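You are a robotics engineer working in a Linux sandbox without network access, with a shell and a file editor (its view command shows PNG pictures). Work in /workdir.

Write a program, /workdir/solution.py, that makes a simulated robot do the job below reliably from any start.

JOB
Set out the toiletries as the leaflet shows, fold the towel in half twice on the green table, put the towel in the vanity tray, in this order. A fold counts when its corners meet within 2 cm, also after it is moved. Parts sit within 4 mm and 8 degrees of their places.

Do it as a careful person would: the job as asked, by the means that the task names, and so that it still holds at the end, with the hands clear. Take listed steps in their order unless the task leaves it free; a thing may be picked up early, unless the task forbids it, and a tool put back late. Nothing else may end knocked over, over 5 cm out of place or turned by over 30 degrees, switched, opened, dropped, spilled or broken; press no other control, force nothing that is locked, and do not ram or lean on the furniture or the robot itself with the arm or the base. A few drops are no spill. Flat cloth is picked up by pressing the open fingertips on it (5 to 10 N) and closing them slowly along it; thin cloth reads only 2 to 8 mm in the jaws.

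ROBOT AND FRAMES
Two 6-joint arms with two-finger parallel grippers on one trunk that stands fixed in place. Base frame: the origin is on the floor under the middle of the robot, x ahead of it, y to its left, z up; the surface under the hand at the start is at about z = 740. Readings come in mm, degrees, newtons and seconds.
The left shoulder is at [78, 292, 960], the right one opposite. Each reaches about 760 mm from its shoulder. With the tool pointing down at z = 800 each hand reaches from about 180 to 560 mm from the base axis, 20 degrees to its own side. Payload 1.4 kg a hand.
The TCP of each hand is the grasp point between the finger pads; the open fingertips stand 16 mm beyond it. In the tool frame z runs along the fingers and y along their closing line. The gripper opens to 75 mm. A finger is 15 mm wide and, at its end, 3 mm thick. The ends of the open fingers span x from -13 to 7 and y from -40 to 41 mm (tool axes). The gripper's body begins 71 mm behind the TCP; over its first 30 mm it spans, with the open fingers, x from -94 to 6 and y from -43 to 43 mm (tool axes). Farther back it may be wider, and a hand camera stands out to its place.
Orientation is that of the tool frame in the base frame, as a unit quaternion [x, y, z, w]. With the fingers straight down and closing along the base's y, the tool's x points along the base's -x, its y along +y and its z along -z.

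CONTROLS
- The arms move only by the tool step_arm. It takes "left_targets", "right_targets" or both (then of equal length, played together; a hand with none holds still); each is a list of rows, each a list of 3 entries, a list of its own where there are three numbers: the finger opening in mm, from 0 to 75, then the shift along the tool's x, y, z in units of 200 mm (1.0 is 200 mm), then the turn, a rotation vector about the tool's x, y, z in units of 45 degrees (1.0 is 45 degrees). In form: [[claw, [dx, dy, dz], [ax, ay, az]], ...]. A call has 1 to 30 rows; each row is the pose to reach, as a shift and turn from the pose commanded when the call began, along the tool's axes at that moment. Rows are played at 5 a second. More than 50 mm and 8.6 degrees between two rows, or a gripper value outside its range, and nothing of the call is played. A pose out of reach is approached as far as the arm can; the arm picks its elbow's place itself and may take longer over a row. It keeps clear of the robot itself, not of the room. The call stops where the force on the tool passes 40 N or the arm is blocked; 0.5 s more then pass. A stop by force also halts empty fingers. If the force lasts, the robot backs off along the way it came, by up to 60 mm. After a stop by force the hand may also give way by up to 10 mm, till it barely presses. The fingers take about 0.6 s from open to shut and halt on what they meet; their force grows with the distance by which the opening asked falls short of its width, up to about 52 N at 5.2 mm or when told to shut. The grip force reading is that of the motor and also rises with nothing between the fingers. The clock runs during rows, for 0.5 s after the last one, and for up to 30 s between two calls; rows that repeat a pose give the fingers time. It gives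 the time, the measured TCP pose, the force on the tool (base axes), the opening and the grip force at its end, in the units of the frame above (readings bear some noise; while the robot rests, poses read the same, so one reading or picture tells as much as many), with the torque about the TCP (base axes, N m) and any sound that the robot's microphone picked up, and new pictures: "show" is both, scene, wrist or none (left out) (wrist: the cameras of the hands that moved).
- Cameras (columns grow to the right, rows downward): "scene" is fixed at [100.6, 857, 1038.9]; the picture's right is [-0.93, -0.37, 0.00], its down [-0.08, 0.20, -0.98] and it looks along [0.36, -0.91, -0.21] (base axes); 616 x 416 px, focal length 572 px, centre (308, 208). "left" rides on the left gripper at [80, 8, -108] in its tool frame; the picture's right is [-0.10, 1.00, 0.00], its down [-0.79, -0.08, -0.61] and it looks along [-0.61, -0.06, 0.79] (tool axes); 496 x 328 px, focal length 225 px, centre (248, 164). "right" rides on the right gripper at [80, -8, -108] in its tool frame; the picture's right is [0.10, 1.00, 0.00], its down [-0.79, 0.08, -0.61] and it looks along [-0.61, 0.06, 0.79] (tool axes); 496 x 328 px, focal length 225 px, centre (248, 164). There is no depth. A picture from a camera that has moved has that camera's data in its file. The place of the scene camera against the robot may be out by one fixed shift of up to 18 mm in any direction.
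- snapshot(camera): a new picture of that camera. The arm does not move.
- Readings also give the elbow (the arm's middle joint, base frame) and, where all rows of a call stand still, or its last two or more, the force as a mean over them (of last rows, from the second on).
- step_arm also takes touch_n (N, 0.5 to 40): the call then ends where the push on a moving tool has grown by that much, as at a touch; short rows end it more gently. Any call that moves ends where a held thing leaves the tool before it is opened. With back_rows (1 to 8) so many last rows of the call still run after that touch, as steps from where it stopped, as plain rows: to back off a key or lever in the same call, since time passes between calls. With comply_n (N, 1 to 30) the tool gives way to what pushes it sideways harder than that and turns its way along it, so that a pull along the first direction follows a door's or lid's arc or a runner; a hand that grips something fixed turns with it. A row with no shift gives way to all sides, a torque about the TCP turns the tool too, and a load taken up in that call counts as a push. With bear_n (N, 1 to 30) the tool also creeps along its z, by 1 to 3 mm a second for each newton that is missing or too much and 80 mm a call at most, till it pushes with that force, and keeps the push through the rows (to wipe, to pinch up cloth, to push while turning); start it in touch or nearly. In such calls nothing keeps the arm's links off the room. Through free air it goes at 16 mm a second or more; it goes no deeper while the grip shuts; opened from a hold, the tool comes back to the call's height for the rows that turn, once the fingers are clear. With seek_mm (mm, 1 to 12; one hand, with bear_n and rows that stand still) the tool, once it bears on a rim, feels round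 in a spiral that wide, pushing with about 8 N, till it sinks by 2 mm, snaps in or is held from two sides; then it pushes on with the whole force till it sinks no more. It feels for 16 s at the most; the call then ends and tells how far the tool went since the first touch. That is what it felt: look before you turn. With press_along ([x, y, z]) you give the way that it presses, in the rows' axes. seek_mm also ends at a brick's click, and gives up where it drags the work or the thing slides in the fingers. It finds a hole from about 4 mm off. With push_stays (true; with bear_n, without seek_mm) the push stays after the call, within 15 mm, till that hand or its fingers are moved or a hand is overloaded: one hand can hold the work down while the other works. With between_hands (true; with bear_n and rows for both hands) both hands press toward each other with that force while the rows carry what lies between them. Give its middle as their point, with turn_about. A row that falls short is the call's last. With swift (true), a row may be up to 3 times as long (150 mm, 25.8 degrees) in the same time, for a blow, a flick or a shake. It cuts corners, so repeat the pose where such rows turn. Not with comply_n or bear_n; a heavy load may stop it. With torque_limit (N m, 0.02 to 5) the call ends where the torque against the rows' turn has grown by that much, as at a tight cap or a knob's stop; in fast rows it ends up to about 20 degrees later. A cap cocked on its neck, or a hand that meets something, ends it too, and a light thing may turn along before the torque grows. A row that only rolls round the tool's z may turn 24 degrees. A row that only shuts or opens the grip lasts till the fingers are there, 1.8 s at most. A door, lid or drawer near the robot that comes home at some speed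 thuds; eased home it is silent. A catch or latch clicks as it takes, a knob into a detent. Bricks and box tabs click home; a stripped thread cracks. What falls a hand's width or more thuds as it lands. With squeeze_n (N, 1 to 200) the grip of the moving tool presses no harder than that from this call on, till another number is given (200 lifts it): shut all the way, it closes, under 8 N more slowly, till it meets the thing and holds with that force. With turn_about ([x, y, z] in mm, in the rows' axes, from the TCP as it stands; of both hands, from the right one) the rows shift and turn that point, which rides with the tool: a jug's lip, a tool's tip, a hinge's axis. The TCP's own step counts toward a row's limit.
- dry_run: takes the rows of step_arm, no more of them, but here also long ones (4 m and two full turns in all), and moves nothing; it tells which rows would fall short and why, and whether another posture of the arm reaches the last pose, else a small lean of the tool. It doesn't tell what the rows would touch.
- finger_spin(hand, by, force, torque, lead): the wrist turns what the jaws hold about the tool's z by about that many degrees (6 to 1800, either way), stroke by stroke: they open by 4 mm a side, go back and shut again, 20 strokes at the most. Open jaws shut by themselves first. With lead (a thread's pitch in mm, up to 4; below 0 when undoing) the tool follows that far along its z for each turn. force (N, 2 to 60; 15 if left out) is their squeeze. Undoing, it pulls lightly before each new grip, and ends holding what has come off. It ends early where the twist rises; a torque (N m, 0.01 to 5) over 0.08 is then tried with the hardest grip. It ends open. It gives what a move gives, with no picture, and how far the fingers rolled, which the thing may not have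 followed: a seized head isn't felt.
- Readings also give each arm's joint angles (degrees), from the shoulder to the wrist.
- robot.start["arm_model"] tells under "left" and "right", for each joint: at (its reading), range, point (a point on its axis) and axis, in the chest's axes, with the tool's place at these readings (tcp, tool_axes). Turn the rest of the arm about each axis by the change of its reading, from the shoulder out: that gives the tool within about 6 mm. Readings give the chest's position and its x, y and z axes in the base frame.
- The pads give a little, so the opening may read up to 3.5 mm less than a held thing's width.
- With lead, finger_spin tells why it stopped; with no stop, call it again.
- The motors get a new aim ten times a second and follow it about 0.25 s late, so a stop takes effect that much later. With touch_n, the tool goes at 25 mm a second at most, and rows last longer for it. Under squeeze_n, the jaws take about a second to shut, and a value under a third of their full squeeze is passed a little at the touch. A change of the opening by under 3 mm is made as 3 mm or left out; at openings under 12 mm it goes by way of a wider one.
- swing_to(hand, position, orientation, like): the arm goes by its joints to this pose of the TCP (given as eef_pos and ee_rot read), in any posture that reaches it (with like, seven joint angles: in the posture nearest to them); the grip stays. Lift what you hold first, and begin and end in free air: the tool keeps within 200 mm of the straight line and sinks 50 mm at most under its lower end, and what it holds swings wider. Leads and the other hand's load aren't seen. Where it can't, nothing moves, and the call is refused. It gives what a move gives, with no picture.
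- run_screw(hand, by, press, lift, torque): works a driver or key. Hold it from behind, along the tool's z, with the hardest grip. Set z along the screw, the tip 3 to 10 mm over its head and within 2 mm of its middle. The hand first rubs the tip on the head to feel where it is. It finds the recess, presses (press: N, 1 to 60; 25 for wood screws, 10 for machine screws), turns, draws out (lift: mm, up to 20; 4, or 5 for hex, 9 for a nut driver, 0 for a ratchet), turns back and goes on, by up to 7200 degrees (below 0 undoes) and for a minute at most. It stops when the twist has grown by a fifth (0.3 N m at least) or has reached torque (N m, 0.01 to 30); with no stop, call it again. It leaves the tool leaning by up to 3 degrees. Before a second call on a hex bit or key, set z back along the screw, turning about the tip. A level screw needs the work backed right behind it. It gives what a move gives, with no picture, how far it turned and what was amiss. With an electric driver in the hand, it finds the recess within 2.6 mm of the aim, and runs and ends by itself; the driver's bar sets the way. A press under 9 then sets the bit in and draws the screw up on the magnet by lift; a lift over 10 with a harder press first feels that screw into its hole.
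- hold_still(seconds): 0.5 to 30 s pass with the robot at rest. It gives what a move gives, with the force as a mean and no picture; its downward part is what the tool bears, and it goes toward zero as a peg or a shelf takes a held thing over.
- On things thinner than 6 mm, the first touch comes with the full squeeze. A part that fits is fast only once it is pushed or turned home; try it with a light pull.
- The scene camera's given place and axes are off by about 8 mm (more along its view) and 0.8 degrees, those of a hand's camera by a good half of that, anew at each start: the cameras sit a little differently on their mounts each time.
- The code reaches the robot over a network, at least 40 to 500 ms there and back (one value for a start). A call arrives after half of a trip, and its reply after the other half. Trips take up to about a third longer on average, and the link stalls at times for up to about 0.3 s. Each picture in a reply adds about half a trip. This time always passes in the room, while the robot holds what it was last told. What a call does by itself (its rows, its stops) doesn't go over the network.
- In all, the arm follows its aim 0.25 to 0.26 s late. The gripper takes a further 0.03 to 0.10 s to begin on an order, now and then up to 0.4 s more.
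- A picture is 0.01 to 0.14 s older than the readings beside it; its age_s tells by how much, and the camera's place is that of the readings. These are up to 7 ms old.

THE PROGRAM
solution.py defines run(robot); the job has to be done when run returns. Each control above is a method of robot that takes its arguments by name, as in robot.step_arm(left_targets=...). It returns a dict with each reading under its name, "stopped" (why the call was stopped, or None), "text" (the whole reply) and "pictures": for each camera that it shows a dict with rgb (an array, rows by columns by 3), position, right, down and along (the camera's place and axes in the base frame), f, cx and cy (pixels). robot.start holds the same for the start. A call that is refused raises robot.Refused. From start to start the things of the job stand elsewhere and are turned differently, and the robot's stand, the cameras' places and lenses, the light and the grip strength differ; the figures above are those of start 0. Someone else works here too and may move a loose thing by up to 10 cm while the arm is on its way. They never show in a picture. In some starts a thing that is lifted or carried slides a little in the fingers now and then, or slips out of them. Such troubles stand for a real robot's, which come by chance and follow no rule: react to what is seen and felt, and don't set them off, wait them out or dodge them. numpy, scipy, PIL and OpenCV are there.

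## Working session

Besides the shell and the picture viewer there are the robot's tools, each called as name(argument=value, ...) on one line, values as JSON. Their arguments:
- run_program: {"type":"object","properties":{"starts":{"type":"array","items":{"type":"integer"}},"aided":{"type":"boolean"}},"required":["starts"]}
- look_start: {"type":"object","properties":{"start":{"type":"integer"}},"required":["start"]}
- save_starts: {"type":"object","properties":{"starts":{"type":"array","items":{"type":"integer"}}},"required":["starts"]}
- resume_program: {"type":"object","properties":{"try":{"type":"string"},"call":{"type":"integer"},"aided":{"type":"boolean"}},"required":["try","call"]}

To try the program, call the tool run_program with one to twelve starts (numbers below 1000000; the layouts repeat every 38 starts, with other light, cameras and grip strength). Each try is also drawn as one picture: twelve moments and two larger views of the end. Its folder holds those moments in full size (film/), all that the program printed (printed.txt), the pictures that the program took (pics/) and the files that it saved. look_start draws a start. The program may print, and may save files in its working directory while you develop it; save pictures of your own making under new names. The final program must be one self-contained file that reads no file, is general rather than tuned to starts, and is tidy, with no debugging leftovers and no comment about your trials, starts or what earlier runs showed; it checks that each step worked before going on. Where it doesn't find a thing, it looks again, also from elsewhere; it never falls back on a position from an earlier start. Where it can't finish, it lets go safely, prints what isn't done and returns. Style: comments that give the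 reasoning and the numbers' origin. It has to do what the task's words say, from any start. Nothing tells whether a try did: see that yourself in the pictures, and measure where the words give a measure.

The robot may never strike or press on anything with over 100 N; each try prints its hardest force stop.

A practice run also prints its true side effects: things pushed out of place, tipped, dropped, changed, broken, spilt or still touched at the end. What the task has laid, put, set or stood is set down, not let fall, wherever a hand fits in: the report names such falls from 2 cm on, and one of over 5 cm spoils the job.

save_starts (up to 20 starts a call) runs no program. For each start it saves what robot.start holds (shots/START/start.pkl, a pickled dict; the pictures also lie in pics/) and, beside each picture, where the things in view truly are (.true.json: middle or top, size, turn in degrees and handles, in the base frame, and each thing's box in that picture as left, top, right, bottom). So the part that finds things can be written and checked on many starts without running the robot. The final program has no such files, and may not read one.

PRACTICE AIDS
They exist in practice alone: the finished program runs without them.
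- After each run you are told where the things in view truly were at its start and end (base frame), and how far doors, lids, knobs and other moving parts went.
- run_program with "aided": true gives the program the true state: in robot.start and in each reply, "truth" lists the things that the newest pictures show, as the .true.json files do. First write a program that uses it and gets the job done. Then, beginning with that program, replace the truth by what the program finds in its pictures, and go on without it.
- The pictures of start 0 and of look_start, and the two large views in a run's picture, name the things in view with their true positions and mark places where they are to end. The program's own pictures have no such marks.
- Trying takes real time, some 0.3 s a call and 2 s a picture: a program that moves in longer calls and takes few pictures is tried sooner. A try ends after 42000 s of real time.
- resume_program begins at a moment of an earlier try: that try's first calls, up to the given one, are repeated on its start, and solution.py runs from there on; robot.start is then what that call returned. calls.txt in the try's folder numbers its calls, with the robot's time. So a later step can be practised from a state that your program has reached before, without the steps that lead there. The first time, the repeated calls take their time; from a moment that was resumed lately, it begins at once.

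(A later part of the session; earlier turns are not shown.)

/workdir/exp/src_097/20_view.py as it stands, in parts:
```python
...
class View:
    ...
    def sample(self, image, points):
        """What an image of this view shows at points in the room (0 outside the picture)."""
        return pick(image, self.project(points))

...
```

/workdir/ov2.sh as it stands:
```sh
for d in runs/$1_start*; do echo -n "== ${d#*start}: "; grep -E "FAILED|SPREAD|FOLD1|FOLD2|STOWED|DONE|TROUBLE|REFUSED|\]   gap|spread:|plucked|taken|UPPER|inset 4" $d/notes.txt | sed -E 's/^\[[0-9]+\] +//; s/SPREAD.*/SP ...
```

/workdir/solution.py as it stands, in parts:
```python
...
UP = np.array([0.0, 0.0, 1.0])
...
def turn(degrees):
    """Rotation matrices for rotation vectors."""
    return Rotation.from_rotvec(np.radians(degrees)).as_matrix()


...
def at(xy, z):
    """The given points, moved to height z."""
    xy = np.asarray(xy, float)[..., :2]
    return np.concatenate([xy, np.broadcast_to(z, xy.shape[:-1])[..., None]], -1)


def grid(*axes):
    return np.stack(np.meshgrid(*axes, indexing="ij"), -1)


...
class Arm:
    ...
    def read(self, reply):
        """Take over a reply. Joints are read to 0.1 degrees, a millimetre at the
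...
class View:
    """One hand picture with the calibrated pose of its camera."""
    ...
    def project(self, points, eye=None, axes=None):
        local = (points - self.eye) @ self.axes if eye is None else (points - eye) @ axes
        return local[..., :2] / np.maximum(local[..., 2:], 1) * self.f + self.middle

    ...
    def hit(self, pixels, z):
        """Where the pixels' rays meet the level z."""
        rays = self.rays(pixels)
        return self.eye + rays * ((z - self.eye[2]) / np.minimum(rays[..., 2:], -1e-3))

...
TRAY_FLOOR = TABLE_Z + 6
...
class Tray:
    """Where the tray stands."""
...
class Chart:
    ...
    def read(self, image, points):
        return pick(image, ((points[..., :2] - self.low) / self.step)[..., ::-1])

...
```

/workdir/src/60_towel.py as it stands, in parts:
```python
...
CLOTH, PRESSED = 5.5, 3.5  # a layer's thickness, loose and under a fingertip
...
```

run_program(starts=[1243,1251,1252,1255,1256,1257,1258,1262,1263,1264,1271,1288], aided=true)

```text
start 1243: the program ran to its end; ended at 962 s after 523 calls; force stops 0; side effects: none; picture: runs/103_start1243/film.png
truly, at the start (base frame, mm): lotion bottle middle [306.0, 49.0, 779.0], turned 71.0 degrees; mouthwash bottle middle [393.0, 148.0, 779.0], turned -16.0 degrees; bath gel bottle middle [375.0, 214.0, 779.0], turned 80.0 degrees; dental kit middle [314.0, -73.0, 785.0], turned -21.0 degrees; wrapped soap middle [325.0, -300.0, 750.0], turned -52.0 degrees; towel middle [502.0, 281.0, 761.0], its own corners [[509.0, 315.0, 743.0], [551.0, 198.0, 744.0], [473.0, 180.0, 775.0], [433.0, 384.0, 743.0]], 30% lying open; green table top [630.0, 170.0, 740.0], turned -90.0 degrees; vanity tray top [520.0, -91.0, 746.0], turned -90.0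 degrees; vanity tray middle [520.0, -125.0, 752.0], turned -90.0 degrees
truly, at the end (base frame, mm): lotion bottle middle [629.0, -227.0, 787.0], turned 11.0 degrees; mouthwash bottle middle [581.0, -228.0, 787.0], turned -61.0 degrees; bath gel bottle middle [529.0, -228.0, 787.0], turned 36.0 degrees; dental kit middle [479.0, -229.0, 793.0], turned -90.0 degrees; wrapped soap middle [419.0, -228.0, 768.0], turned -91.0 degrees; towel middle [479.0, -93.0, 759.0], its own corners [[409.0, 1.0, 750.0], [408.0, -13.0, 773.0], [413.0, 4.0, 761.0], [408.0, -1.0, 757.0]], 26% lying open; green table top [630.0, 170.0, 740.0], turned -90.0 degrees; vanity tray top [520.0, -91.0, 746.0], turned -90.0 degrees; vanity tray middle [520.0, -125.0, 752.0], turned -90.0 degrees

start 1251: the program ran to its end; ended at 4630 s after 2501 calls; force stops 0; side effects: none; picture: runs/103_start1251/film.png
truly, at the start (base frame, mm): lotion bottle middle [468.0, -318.0, 779.0], turned 162.0 degrees; mouthwash bottle middle [342.0, -114.0, 779.0], turned 21.0 degrees; bath gel bottle middle [355.0, 53.0, 779.0], turned -141.0 degrees; dental kit middle [432.0, 57.0, 785.0], turned 46.0 degrees; wrapped soap middle [332.0, -245.0, 750.0], turned -83.0 degrees; towel middle [448.0, 294.0, 761.0], its own corners [[448.0, 334.0, 743.0], [525.0, 232.0, 743.0], [462.0, 184.0, 751.0], [349.0, 374.0, 743.0]], 28% lying open; green table top [630.0, 170.0, 740.0], turned -90.0 degrees; vanity tray top [520.0, -91.0, 746.0], turned -90.0 degrees; vanity tray middle [520.0, -125.0, 752.0], turned -90.0 degrees
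truly, at the end (base frame, mm): bath gel bottle middle [531.0, -228.0, 787.0], turned -173.0 degrees; dental kit middle [479.0, -229.0, 793.0], turned -89.0 degrees; wrapped soap middle [420.0, -229.0, 768.0], turned -99.0 degrees; towel middle [390.0, 374.0, 752.0], its own corners [[331.0, 480.0, 753.0], [324.0, 467.0, 748.0], [328.0, 470.0, 743.0], [329.0, 463.0, 764.0]], 26% lying open; green table top [630.0, 170.0, 740.0], turned -90.0 degrees; vanity tray top [520.0, -91.0, 746.0], turned -90.0 degrees; vanity tray middle [520.0, -125.0, 752.0], turned -90.0 degrees
Stopped, since the towel's corners do not meet. Not done: fold the towel twice and put it in the tray.

start 1252: the program ran to its end; ended at 939 s after 544 calls; force stops 0; side effects: none; picture: runs/103_start1252/film.png
truly, at the start (base frame, mm): lotion bottle middle [565.0, 117.0, 779.0], turned -154.0 degrees; mouthwash bottle middle [439.0, 0.0, 779.0], turned -74.0 degrees; bath gel bottle middle [440.0, 117.0, 779.0], turned -169.0 degrees; dental kit middle [474.0, -355.0, 785.0], turned -162.0 degrees; wrapped soap middle [431.0, -202.0, 750.0], turned 60.0 degrees; towel middle [560.0, 333.0, 761.0], its own corners [[561.0, 367.0, 743.0], [618.0, 254.0, 744.0], [551.0, 223.0, 774.0], [471.0, 428.0, 743.0]], 28% lying open; green table top [730.0, 170.0, 740.0], turned -90.0 degrees; vanity tray top [620.0, -91.0, 746.0], turned -90.0 degrees
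truly, at the end (base frame, mm): lotion bottle middle [731.0, -228.0, 787.0], turned -170.0 degrees; mouthwash bottle middle [680.0, -229.0, 787.0], turned -119.0 degrees; bath gel bottle middle [631.0, -229.0, 787.0], turned 137.0 degrees; dental kit middle [581.0, -228.0, 793.0], turned -90.0 degrees; wrapped soap middle [520.0, -229.0, 768.0], turned 51.0 degrees; towel middle [580.0, -95.0, 759.0], its own corners [[511.0, -2.0, 749.0], [509.0, -11.0, 771.0], [513.0, 2.0, 761.0], [514.0, -2.0, 755.0]], 26% lying open; green table top [730.0, 170.0, 740.0], turned -90.0 degrees; vanity tray top [620.0, -91.0, 746.0], turned -90.0 degrees

start 1255: the program ran to its end; ended at 1523 s after 763 calls; force stops 0; side effects: none; picture: runs/103_start1255/film.png
truly, at the start (base frame, mm): lotion bottle middle [430.0, 69.0, 779.0], turned 90.0 degrees; mouthwash bottle middle [443.0, -75.0, 779.0], turned 164.0 degrees; bath gel bottle middle [449.0, -278.0, 779.0], turned 85.0 degrees; dental kit middle [400.0, -146.0, 785.0], turned -89.0 degrees; wrapped soap middle [544.0, -404.0, 750.0], turned -158.0 degrees; towel middle [536.0, 372.0, 762.0], its own corners [[544.0, 408.0, 743.0], [600.0, 292.0, 743.0], [539.0, 264.0, 770.0], [454.0, 470.0, 743.0]], 30% lying open; green table top [730.0, 170.0, 740.0], turned -90.0 degrees; vanity tray top [620.0, -91.0, 746.0], turned -90.0 degrees; vanity tray middle [620.0, -125.0, 752.0], turned -90.0 degrees
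truly, at the end (base frame, mm): lotion bottle middle [731.0, -228.0, 787.0], turned 37.0 degrees; mouthwash bottle middle [680.0, -229.0, 787.0], turned -172.0 degrees; bath gel bottle middle [631.0, -229.0, 787.0], turned 80.0 degrees; dental kit middle [580.0, -229.0, 793.0], turned -90.0 degrees; wrapped soap middle [519.0, -229.0, 768.0], turned 180.0 degrees; towel middle [578.0, -94.0, 759.0], its own corners [[518.0, 5.0, 749.0], [514.0, -8.0, 770.0], [522.0, 9.0, 767.0], [513.0, 4.0, 754.0]], 26% lying open; green table top [730.0, 170.0, 740.0], turned -90.0 degrees; vanity tray top [620.0, -91.0, 746.0], turned -90.0 degrees

start 1256: the program ran to its end; ended at 881 s after 514 calls; force stops 0; side effects: none; picture: runs/103_start1256/film.png
truly, at the start (base frame, mm): lotion bottle middle [329.0, -387.0, 779.0], turned 47.0 degrees; mouthwash bottle middle [305.0, 117.0, 779.0], turned 123.0 degrees; bath gel bottle middle [391.0, 57.0, 779.0], turned -28.0 degrees; dental kit middle [236.0, -207.0, 785.0], turned 74.0 degrees; wrapped soap middle [214.0, -274.0, 750.0], turned -172.0 degrees; towel middle [309.0, 242.0, 759.0], its own corners [[315.0, 272.0, 743.0], [362.0, 170.0, 744.0], [271.0, 117.0, 743.0], [235.0, 356.0, 743.0]], 32% lying open; green table top [530.0, 120.0, 740.0], turned -90.0 degrees; vanity tray top [420.0, -141.0, 746.0], turned -90.0 degrees; vanity tray middle [420.0, -175.0, 752.0], turned -90.0 degrees; leaflet middle [695.0, -27.0, 873.0], turned -86.0 degrees
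truly, at the end (base frame, mm): lotion bottle middle [531.0, -278.0, 787.0], turned 73.0 degrees; mouthwash bottle middle [479.0, -278.0, 787.0], turned 63.0 degrees; bath gel bottle middle [429.0, -279.0, 787.0], turned -74.0 degrees; dental kit middle [380.0, -279.0, 793.0], turned 90.0 degrees; wrapped soap middle [319.0, -279.0, 768.0], turned -147.0 degrees; towel middle [392.0, -139.0, 759.0], its own corners [[324.0, -49.0, 750.0], [326.0, -42.0, 773.0], [328.0, -39.0, 768.0], [324.0, -48.0, 757.0]], 27% lying open; green table top [530.0, 120.0, 740.0], turned -90.0 degrees; vanity tray top [420.0, -141.0, 746.0], turned -90.0 degrees; vanity tray middle [420.0, -175.0, 752.0], turned -90.0 degrees

start 1257: the program ran to its end; ended at 919 s after 508 calls; force stops 0; side effects: none; picture: runs/103_start1257/film.png
truly, at the start (base frame, mm): lotion bottle middle [403.0, 119.0, 779.0], turned -58.0 degrees; mouthwash bottle middle [442.0, -349.0, 779.0], turned -98.0 degrees; bath gel bottle middle [524.0, 89.0, 779.0], turned -15.0 degrees; dental kit middle [383.0, -205.0, 785.0], turned 98.0 degrees; wrapped soap middle [372.0, -386.0, 750.0], turned 74.0 degrees; towel middle [537.0, 314.0, 761.0], its own corners [[525.0, 342.0, 743.0], [629.0, 270.0, 743.0], [586.0, 215.0, 754.0], [420.0, 358.0, 743.0]], 29% lying open; green table top [680.0, 120.0, 740.0], turned -90.0 degrees; vanity tray top [570.0, -141.0, 746.0], turned -90.0 degrees; vanity tray middle [570.0, -175.0, 752.0], turned -90.0 degrees
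truly, at the end (base frame, mm): lotion bottle middle [680.0, -277.0, 787.0], turned -107.0 degrees; mouthwash bottle middle [631.0, -278.0, 787.0], turned -86.0 degrees; bath gel bottle middle [579.0, -278.0, 787.0], turned -53.0 degrees; dental kit middle [530.0, -279.0, 793.0], turned 90.0 degrees; wrapped soap middle [470.0, -278.0, 768.0], turned 86.0 degrees; towel middle [523.0, -148.0, 759.0], its own corners [[458.0, -56.0, 749.0], [464.0, -53.0, 771.0], [467.0, -44.0, 764.0], [456.0, -56.0, 755.0]], 25% lying open; green table top [680.0, 120.0, 740.0], turned -90.0 degrees; vanity tray top [570.0, -141.0, 746.0], turned -90.0 degrees; vanity tray middle [570.0, -175.0, 752.0], turned -90.0 degrees

start 1258: the program ran to its end; ended at 891 s after 484 calls; force stops 0; side effects: none; picture: runs/103_start1258/film.png
truly, at the start (base frame, mm): lotion bottle middle [428.0, -17.0, 779.0], turned 111.0 degrees; mouthwash bottle middle [376.0, -220.0, 779.0], turned -85.0 degrees; bath gel bottle middle [363.0, -148.0, 779.0], turned -58.0 degrees; dental kit middle [375.0, 35.0, 785.0], turned 71.0 degrees; wrapped soap middle [450.0, -449.0, 750.0], turned -15.0 degrees; towel middle [557.0, 177.0, 761.0], its own corners [[560.0, 204.0, 742.0], [613.0, 96.0, 744.0], [534.0, 76.0, 773.0], [476.0, 278.0, 743.0]], 28% lying open; green table top [680.0, 70.0, 740.0], turned -90.0 degrees; vanity tray top [570.0, -191.0, 746.0], turned -90.0 degrees; vanity tray middle [570.0, -225.0, 752.0], turned -90.0 degrees
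truly, at the end (base frame, mm): lotion bottle middle [681.0, -328.0, 787.0], turned 71.0 degrees; mouthwash bottle middle [630.0, -329.0, 787.0], turned -104.0 degrees; bath gel bottle middle [580.0, -328.0, 787.0], turned -78.0 degrees; dental kit middle [530.0, -328.0, 793.0], turned 91.0 degrees; wrapped soap middle [468.0, -328.0, 768.0], turned 12.0 degrees; towel middle [528.0, -197.0, 759.0], its own corners [[459.0, -108.0, 749.0], [462.0, -105.0, 775.0], [462.0, -99.0, 762.0], [461.0, -107.0, 755.0]], 25% lying open; green table top [680.0, 70.0, 740.0], turned -90.0 degrees; vanity tray top [570.0, -191.0, 746.0], turned -90.0 degrees; vanity tray middle [570.0, -225.0, 752.0], turned -90.0 degrees

start 1262: the program ran to its end; ended at 835 s after 523 calls; force stops 0; side effects: none; picture: runs/103_start1262/film.png
truly, at the start (base frame, mm): lotion bottle middle [355.0, 163.0, 779.0], turned -175.0 degrees; mouthwash bottle middle [454.0, -271.0, 779.0], turned 134.0 degrees; bath gel bottle middle [281.0, 43.0, 779.0], turned -135.0 degrees; dental kit middle [293.0, 140.0, 785.0], turned -155.0 degrees; wrapped soap middle [267.0, -69.0, 750.0], turned -138.0 degrees; towel middle [401.0, 327.0, 762.0], its own corners [[397.0, 363.0, 743.0], [496.0, 282.0, 743.0], [444.0, 231.0, 761.0], [295.0, 384.0, 743.0]], 29% lying open; green table top [580.0, 220.0, 740.0], turned -90.0 degrees; vanity tray top [470.0, -41.0, 746.0], turned -90.0 degrees; vanity tray middle [470.0, -75.0, 752.0], turned -90.0 degrees
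truly, at the end (base frame, mm): lotion bottle middle [581.0, -178.0, 787.0], turned 154.0 degrees; mouthwash bottle middle [530.0, -178.0, 787.0], turned 146.0 degrees; bath gel bottle middle [481.0, -179.0, 787.0], turned 165.0 degrees; dental kit middle [431.0, -179.0, 793.0], turned 90.0 degrees; wrapped soap middle [369.0, -179.0, 768.0], turned 149.0 degrees; towel middle [429.0, -50.0, 760.0], its own corners [[362.0, 43.0, 749.0], [364.0, 36.0, 774.0], [366.0, 51.0, 760.0], [360.0, 44.0, 755.0]], 25% lying open; green table top [580.0, 220.0, 740.0], turned -90.0 degrees; vanity tray top [470.0, -41.0, 746.0], turned -90.0 degrees; vanity tray middle [470.0, -75.0, 752.0], turned -90.0 degrees

start 1263: the program ran to its end; ended at 972 s after 582 calls; force stops 0; side effects: none; picture: runs/103_start1263/film.png
truly, at the start (base frame, mm): lotion bottle middle [239.0, -109.0, 779.0], turned 94.0 degrees; mouthwash bottle middle [379.0, 67.0, 779.0], turned 176.0 degrees; bath gel bottle middle [258.0, 101.0, 779.0], turned -32.0 degrees; dental kit middle [236.0, -182.0, 785.0], turned 63.0 degrees; wrapped soap middle [343.0, -515.0, 750.0], turned -89.0 degrees; towel middle [398.0, 163.0, 763.0], its own corners [[398.0, 198.0, 743.0], [476.0, 95.0, 743.0], [415.0, 68.0, 784.0], [299.0, 239.0, 743.0]], 28% lying open; green table top [530.0, 70.0, 740.0], turned -90.0 degrees; vanity tray top [420.0, -191.0, 746.0], turned -90.0 degrees; vanity tray middle [420.0, -225.0, 752.0], turned -90.0 degrees; leaflet middle [706.0, -175.0, 873.0], turned -86.0 degrees
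truly, at the end (base frame, mm): lotion bottle middle [529.0, -328.0, 787.0], turned 59.0 degrees; mouthwash bottle middle [479.0, -329.0, 787.0], turned 127.0 degrees; bath gel bottle middle [430.0, -329.0, 787.0], turned -98.0 degrees; dental kit middle [379.0, -329.0, 793.0], turned 90.0 degrees; wrapped soap middle [319.0, -328.0, 768.0], turned -88.0 degrees; towel middle [386.0, -194.0, 759.0], its own corners [[323.0, -95.0, 749.0], [321.0, -104.0, 771.0], [326.0, -94.0, 761.0], [321.0, -99.0, 756.0]], 26% lying open; vanity tray top [420.0, -191.0, 746.0], turned -90.0 degrees; vanity tray middle [420.0, -225.0, 752.0], turned -90.0 degrees

start 1264: the program ran to its end; ended at 834 s after 522 calls; force stops 0; side effects: none; picture: runs/103_start1264/film.png
truly, at the start (base frame, mm): lotion bottle middle [420.0, 73.0, 779.0], turned 79.0 degrees; mouthwash bottle middle [453.0, -490.0, 779.0], turned 81.0 degrees; bath gel bottle middle [371.0, -204.0, 779.0], turned -110.0 degrees; dental kit middle [534.0, -460.0, 785.0], turned -132.0 degrees; wrapped soap middle [370.0, -373.0, 750.0], turned -84.0 degrees; towel middle [490.0, 242.0, 761.0], its own corners [[485.0, 281.0, 743.0], [577.0, 193.0, 743.0], [535.0, 138.0, 770.0], [385.0, 306.0, 743.0]], 31% lying open; green table top [680.0, 70.0, 740.0], turned -90.0 degrees; vanity tray top [570.0, -191.0, 746.0], turned -90.0 degrees; vanity tray middle [570.0, -225.0, 752.0], turned -90.0 degrees
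truly, at the end (base frame, mm): lotion bottle middle [679.0, -329.0, 787.0], turned 36.0 degrees; mouthwash bottle middle [629.0, -329.0, 787.0], turned 107.0 degrees; bath gel bottle middle [580.0, -329.0, 787.0], turned -127.0 degrees; dental kit middle [531.0, -328.0, 793.0], turned -90.0 degrees; wrapped soap middle [470.0, -328.0, 768.0], turned -66.0 degrees; towel middle [525.0, -193.0, 759.0], its own corners [[458.0, -101.0, 749.0], [460.0, -106.0, 773.0], [462.0, -95.0, 762.0], [459.0, -102.0, 756.0]], 26% lying open; green table top [680.0, 70.0, 740.0], turned -90.0 degrees; vanity tray top [570.0, -191.0, 746.0], turned -90.0 degrees; vanity tray middle [570.0, -225.0, 752.0], turned -90.0 degrees

start 1271: the program ran to its end; ended at 1005 s after 648 calls; force stops 0; side effects: none; picture: runs/103_start1271/film.png
truly, at the start (base frame, mm): lotion bottle middle [343.0, 144.0, 779.0], turned -38.0 degrees; mouthwash bottle middle [360.0, -269.0, 779.0], turned 141.0 degrees; bath gel bottle middle [286.0, 198.0, 779.0], turned 143.0 degrees; dental kit middle [213.0, -78.0, 785.0], turned -50.0 degrees; wrapped soap middle [214.0, -268.0, 750.0], turned 136.0 degrees; towel middle [309.0, 397.0, 760.0], its own corners [[325.0, 437.0, 743.0], [358.0, 317.0, 744.0], [266.0, 276.0, 743.0], [247.0, 525.0, 743.0]], 32% lying open; green table top [530.0, 220.0, 740.0], turned -90.0 degrees; vanity tray top [420.0, -41.0, 746.0], turned -90.0 degrees; vanity tray middle [420.0, -75.0, 752.0], turned -90.0 degrees; leaflet middle [702.0, 84.0, 873.0], turned -97.0 degrees
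truly, at the end (base frame, mm): lotion bottle middle [529.0, -179.0, 787.0], turned -85.0 degrees; mouthwash bottle middle [479.0, -178.0, 787.0], turned 142.0 degrees; bath gel bottle middle [431.0, -178.0, 787.0], turned 79.0 degrees; dental kit middle [381.0, -179.0, 793.0], turned -90.0 degrees; wrapped soap middle [321.0, -179.0, 768.0], turned -59.0 degrees; towel middle [380.0, -47.0, 759.0], its own corners [[315.0, 46.0, 749.0], [314.0, 41.0, 769.0], [313.0, 51.0, 761.0], [311.0, 46.0, 755.0]], 25% lying open; green table top [530.0, 220.0, 740.0], turned -90.0 degrees; vanity tray top [420.0, -41.0, 746.0], turned -90.0 degrees; vanity tray middle [420.0, -75.0, 752.0], turned -90.0 degrees

start 1288: the program ran to its end; ended at 1066 s after 616 calls; force stops 0; side effects: none; picture: runs/103_start1288/film.png
truly, at the start (base frame, mm): lotion bottle middle [498.0, 31.0, 779.0], turned -170.0 degrees; mouthwash bottle middle [346.0, 171.0, 779.0], turned -61.0 degrees; bath gel bottle middle [416.0, 131.0, 779.0], turned 146.0 degrees; dental kit middle [448.0, 84.0, 785.0], turned 20.0 degrees; wrapped soap middle [630.0, -22.0, 750.0], turned -7.0 degrees; towel middle [227.0, 544.0, 760.0], its own corners [[207.0, 569.0, 743.0], [317.0, 527.0, 743.0], [287.0, 434.0, 745.0], [108.0, 564.0, 743.0]], 31% lying open; green table top [431.0, 530.0, 740.0], turned -45.0 degrees; vanity tray top [538.0, 268.0, 746.0], turned -45.0 degrees; leaflet middle [693.0, 540.0, 873.0], turned -50.0 degrees; vanity tray middle [562.0, 244.0, 752.0], turned -45.0 degrees
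truly, at the end (base frame, mm): lotion bottle middle [714.0, 249.0, 787.0], turned 154.0 degrees; mouthwash bottle middle [679.0, 214.0, 787.0], turned -10.0 degrees; bath gel bottle middle [643.0, 178.0, 787.0], turned -169.0 degrees; dental kit middle [606.0, 143.0, 793.0], turned 135.0 degrees; wrapped soap middle [564.0, 101.0, 768.0], turned 41.0 degrees; towel middle [516.0, 243.0, 759.0], its own corners [[406.0, 272.0, 749.0], [410.0, 273.0, 771.0], [402.0, 283.0, 770.0], [405.0, 271.0, 756.0]], 26% lying open; green table top [431.0, 530.0, 740.0], turned -45.0 degrees; vanity tray top [538.0, 268.0, 746.0], turned -45.0 degrees
```

```bash
cd /workdir && bash ov2.sh 103; cat > sm.sh <<'E'
for d in runs/$1_start*; do echo "== ${d#*start}"; sed -n '/STAGED/,$p' $d/notes.txt | grep -E "STAGED|STOWED|SMOOTHED|slid|top layer" | sed -E 's/^\[[0-9]+\] +//; s/axis.*top [0-9.]+//; s/slid (\[[^]]*\]).*/\1/; s/ +/ /g' | tr '\n' '|'; echo; done
E
bash sm.sh 103
```

```text
== 1243: SPREAD|FAILED 0 the towel is not in the fingers|SPREAD|FOLD1 [1, 13]|gap 13.63 8.90 4.50|FOLD2 [15]|inset 4 [ -1.18 -14.95 0. ]|STOWED 17|DONE|
== 1251: SPREAD|FOLD1 [3, 11]|gap 11.02 6.44 4.50|FOLD2 [19]|inset 4 [ 2.97 -17.93 0. ]|FAILED 2 corners do not meet|plucked|plucked|spread: the towel is not in the fingers|plucked|plucked|spread: the towel is not in the fingers|FAILED 0 the towel could not be spread out|plucked|plucked|spread: the towel is not in the fingers|plucked|FAILED 0 the towel could not be spread out|SPREAD|FOLD1 [3, 10]|gap 32.69 8.15 4.50|FAILED 1 corners do not meet|UPPER|FOLD1 [5, 6]|gap 13.29 11.30 0.50|FOLD2 [19]|inset 4 [ 1.52 -19.97 0. ]|FAILED 2 corners do not meet|plucked|spread: the towel is not in the fingers|SPREAD|FOLD1 [7, 4]|gap 8.78 0.88 0.50|FAILED 1 corners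 do not meet|UPPER|FOLD1 [10, 2]|gap 9.93 5.00 4.08|FAILED 1 corners do not meet|UPPER|UPPER|FOLD1 [13, 6]|gap 13.60 10.50 6.35|FOLD2 [17]|inset 4 [ 1.53 -18.05 0. ]|FAILED 2 corners do not meet|
Stopped, since the towel's corners do not meet. Not done: fold the towel twice and put it in the tray.
== 1252: SPREAD|FOLD1 [4, 12]|gap 12.97 6.00 4.50|FOLD2 [14]|inset 4 [ 0. -11.5 0. ]|STOWED 14|DONE|
== 1255: SPREAD|FOLD1 [2, 9]|gap 10.22 3.07 4.50|FAILED 1 corners do not meet|UPPER|FOLD1 [1, 14]|gap 30.79 7.32 7.18|FAILED 1 corners do not meet|UPPER|FAILED 0 edge is not where it should be|UPPER|UPPER|UPPER|FOLD1 [8, 11]|gap 13.79 9.93 3.65|FOLD2 [16]|inset 4 [ 1.37 -12.09 0. ]|STOWED 22|DONE|
== 1256: SPREAD|FOLD1 [3, 11]|gap 14.53 11.63 4.50|FOLD2 [13]|inset 4 [-1.49 -9.38 0. ]|STOWED 11|DONE|
== 1257: SPREAD|FOLD1 [2, 7]|gap 10.57 10.00 4.50|FOLD2 [18]|inset 4 [ 3.62 -14.6 0. ]|STOWED 16|DONE|
== 1258: SPREAD|FOLD1 [4, 10]|gap 13.26 11.00 4.50|FOLD2 [16]|inset 4 [ 0. -14. 0.]|STOWED 16|DONE|
== 1262: SPREAD|FOLD1 [3, 9]|gap 11.91 8.41 4.50|FOLD2 [17]|inset 4 [ 0.58 -16.02 0. ]|STOWED 17|DONE|
== 1263: SPREAD|FOLD1 [3, 18]|gap 18.04 16.89 4.50|FAILED 1 corners do not meet|UPPER|FOLD1 [6, 14]|gap 15.33 13.47 1.77|FOLD2 [14]|inset 4 [ -1.41 -13.43 0. ]|STOWED 15|DONE|
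== 1264: SPREAD|FOLD1 [2, 13]|gap 13.84 12.23 4.50|FOLD2 [17]|inset 4 [ 1.29 -10.97 0. ]|STOWED 14|DONE|
== 1271: SPREAD|FOLD1 [2, 2]|gap 8.83 0.71 4.50|FAILED 1 corners do not meet|UPPER|FOLD1 [5, 14]|gap 12.41 5.91 8.12|FOLD2 [14]|inset 4 [ 1.61 -15.05 0. ]|STOWED 12|DONE|
== 1288: SPREAD|FOLD1 [5, 24]|gap 22.53 19.49 4.50|FAILED 1 corners do not meet|UPPER|FOLD1 [2, 16]|gap 14.89 14.00 0.50|FOLD2 [17]|inset 4 [ 6.85 -14.6 0. ]|STOWED 13|DONE|
== 1243
STAGED mid [-41. 311.] z0 4 [[-7,1,22],[8,-4,10],[0,2,6]] D 15|STOWED mid [-41. 32.] z0 10 [[-15,1,22],[2,-4,11],[-2,1,7]] D 17|[ 1.14 -11.73 2.41]|SMOOTHED mid [-41. 32.] z0 10 [[-15,1,23],[2,-4,11],[-2,1,7]] D 17|[ -0.43 -12.92 1.85]|SMOOTHED mid [-41. 32.] z0 10 [[-14,1,23],[3,-4,11],[-2,1,7]] D 17|
== 1251

== 1252
STAGED mid [-87. 306.] z0 2 [[-5,4,22],[9,-1,11],[2,-1,5]] D 14|STOWED mid [-40. 30.] z0 8 [[-11,1,22],[3,-2,12],[0,-3,6]] D 14|[ 2.8 -12.37 3.92]|SMOOTHED mid [-40. 30.] z0 8 [[-10,2,22],[4,-2,12],[0,-3,6]] D 14|[ 1.84 -12.36 3.61]|SMOOTHED mid [-40. 30.] z0 8 [[-9,2,22],[4,-2,12],[0,-3,6]] D 13|
== 1255
STAGED mid [-89. 307.] z0 2 [[-7,2,23],[10,0,12],[-2,8,5]] D 17|STOWED mid [-41. 30.] z0 8 [[-18,2,21],[4,-4,18],[-2,5,5]] D 22|[ 3.43 -13.85 3.37]|SMOOTHED mid [-42. 31.] z0 8 [[-14,3,21],[4,-4,18],[-1,5,5]] D 19|[ 4.78 -14.54 3.73]|SMOOTHED mid [-42. 31.] z0 8 [[-13,4,21],[4,-4,18],[-1,5,5]] D 18|
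== 1256
STAGED mid [-40. 313.] z0 2 [[1,-1,20],[13,-3,11],[4,1,6]] D 13|STOWED mid [-28. 35.] z0 8 [[-1,0,21],[10,-4,18],[2,0,7]] D 11|[ 2.75 -9.1 2.5 ]|SMOOTHED mid [-28. 36.] z0 9 [[6,-2,22],[10,-4,17],[2,0,6]] D 10|[ 2.58 -9.48 2.48]|SMOOTHED mid [-28. 36.] z0 9 [[7,-2,23],[10,-4,18],[1,0,7]] D 10|
== 1257
STAGED mid [-46. 307.] z0 3 [[-1,-4,22],[17,-7,12],[1,2,6]] D 18|STOWED mid [-48. 26.] z0 9 [[-5,-3,22],[11,-8,12],[-1,2,6]] D 16|[ 2.81 -11.06 5.21]|SMOOTHED mid [-48. 27.] z0 9 [[-1,-4,22],[12,-8,13],[0,2,6]] D 15|[ 2.38 -11.93 4.3 ]|SMOOTHED mid [-47. 27.] z0 9 [[3,-6,22],[12,-9,15],[0,2,6]] D 16|
== 1258
STAGED mid [-46. 308.] z0 3 [[-4,1,27],[14,0,13],[3,-1,6]] D 18|STOWED mid [-42. 26.] z0 9 [[-7,-2,27],[9,-3,13],[0,-1,6]] D 16|[ 3.18 -10.69 4.6 ]|SMOOTHED mid [-42. 27.] z0 9 [[-7,-3,27],[10,-3,13],[1,-1,6]] D 16|[ 3.71 -9.96 4.14]|SMOOTHED mid [-42. 28.] z0 9 [[3,-3,26],[9,-3,13],[1,-2,6]] D 9|
== 1262
STAGED mid [-44. 301.] z0 2 [[-7,1,26],[10,0,10],[2,3,6]] D 17|STOWED mid [-41. 24.] z0 8 [[-9,-2,25],[8,-4,11],[0,2,6]] D 17|[ 2.96 -14.37 2.06]|SMOOTHED mid [-41. 25.] z0 8 [[-9,-2,25],[8,-4,11],[0,2,6]] D 17|[ 3.03 -14.49 1.83]|SMOOTHED mid [-41. 25.] z0 8 [[-7,-2,25],[8,-4,11],[1,2,6]] D 15|
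== 1263
STAGED mid [-38. 306.] z0 2 [[-13,6,22],[0,3,12],[-5,4,6]] D 14|STOWED mid [-33. 30.] z0 8 [[-14,3,21],[0,-2,13],[-4,2,7]] D 15|[ 2.82 -11.78 3.68]|SMOOTHED mid [-34. 30.] z0 8 [[-10,3,22],[0,-3,12],[-4,2,7]] D 11|[ 1.51 -12.3 3.49]|SMOOTHED mid [-34. 31.] z0 8 [[-9,2,22],[1,-3,12],[-4,2,7]] D 11|
== 1264
STAGED mid [-44. 308.] z0 3 [[-3,2,24],[14,-2,12],[1,-1,6]] D 17|STOWED mid [-45. 31.] z0 9 [[-6,-1,24],[8,-5,17],[-2,-2,8]] D 14|[ 2.2 -15.49 5.52]|SMOOTHED mid [-45. 32.] z0 9 [[-4,-1,24],[8,-4,17],[-1,-1,7]] D 12|[ 1.55 -11.18 4.78]|SMOOTHED mid [-45. 32.] z0 9 [[-5,-2,24],[6,-4,13],[-1,-1,7]] D 11|
== 1271
STAGED mid [-41. 301.] z0 3 [[-7,0,20],[5,5,12],[0,5,6]] D 12|STOWED mid [-40. 26.] z0 9 [[-9,2,19],[3,3,12],[-1,4,6]] D 12|[ 2. -13.58 1.14]|SMOOTHED mid [-41. 27.] z0 9 [[-7,1,20],[4,3,12],[0,4,6]] D 11|[ 2.3 -13.26 0.8 ]|SMOOTHED mid [-40. 28.] z0 9 [[-5,1,20],[5,2,12],[0,4,6]] D 10|
== 1288
STAGED mid [-36. 302.] z0 3 [[1,-1,17],[17,0,11],[1,3,6]] D 16|STOWED mid [-33. 32.] z0 9 [[-3,-2,21],[10,-4,21],[-1,2,7]] D 13|[ 9.56 -8.88 1.33]|SMOOTHED mid [-33. 32.] z0 9 [[-2,-4,22],[11,-4,21],[0,1,7]] D 12|[10.24 -9.4 1.05]|SMOOTHED mid [-33. 32.] z0 9 [[-2,-4,22],[11,-4,21],[0,1,7]] D 12|
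```

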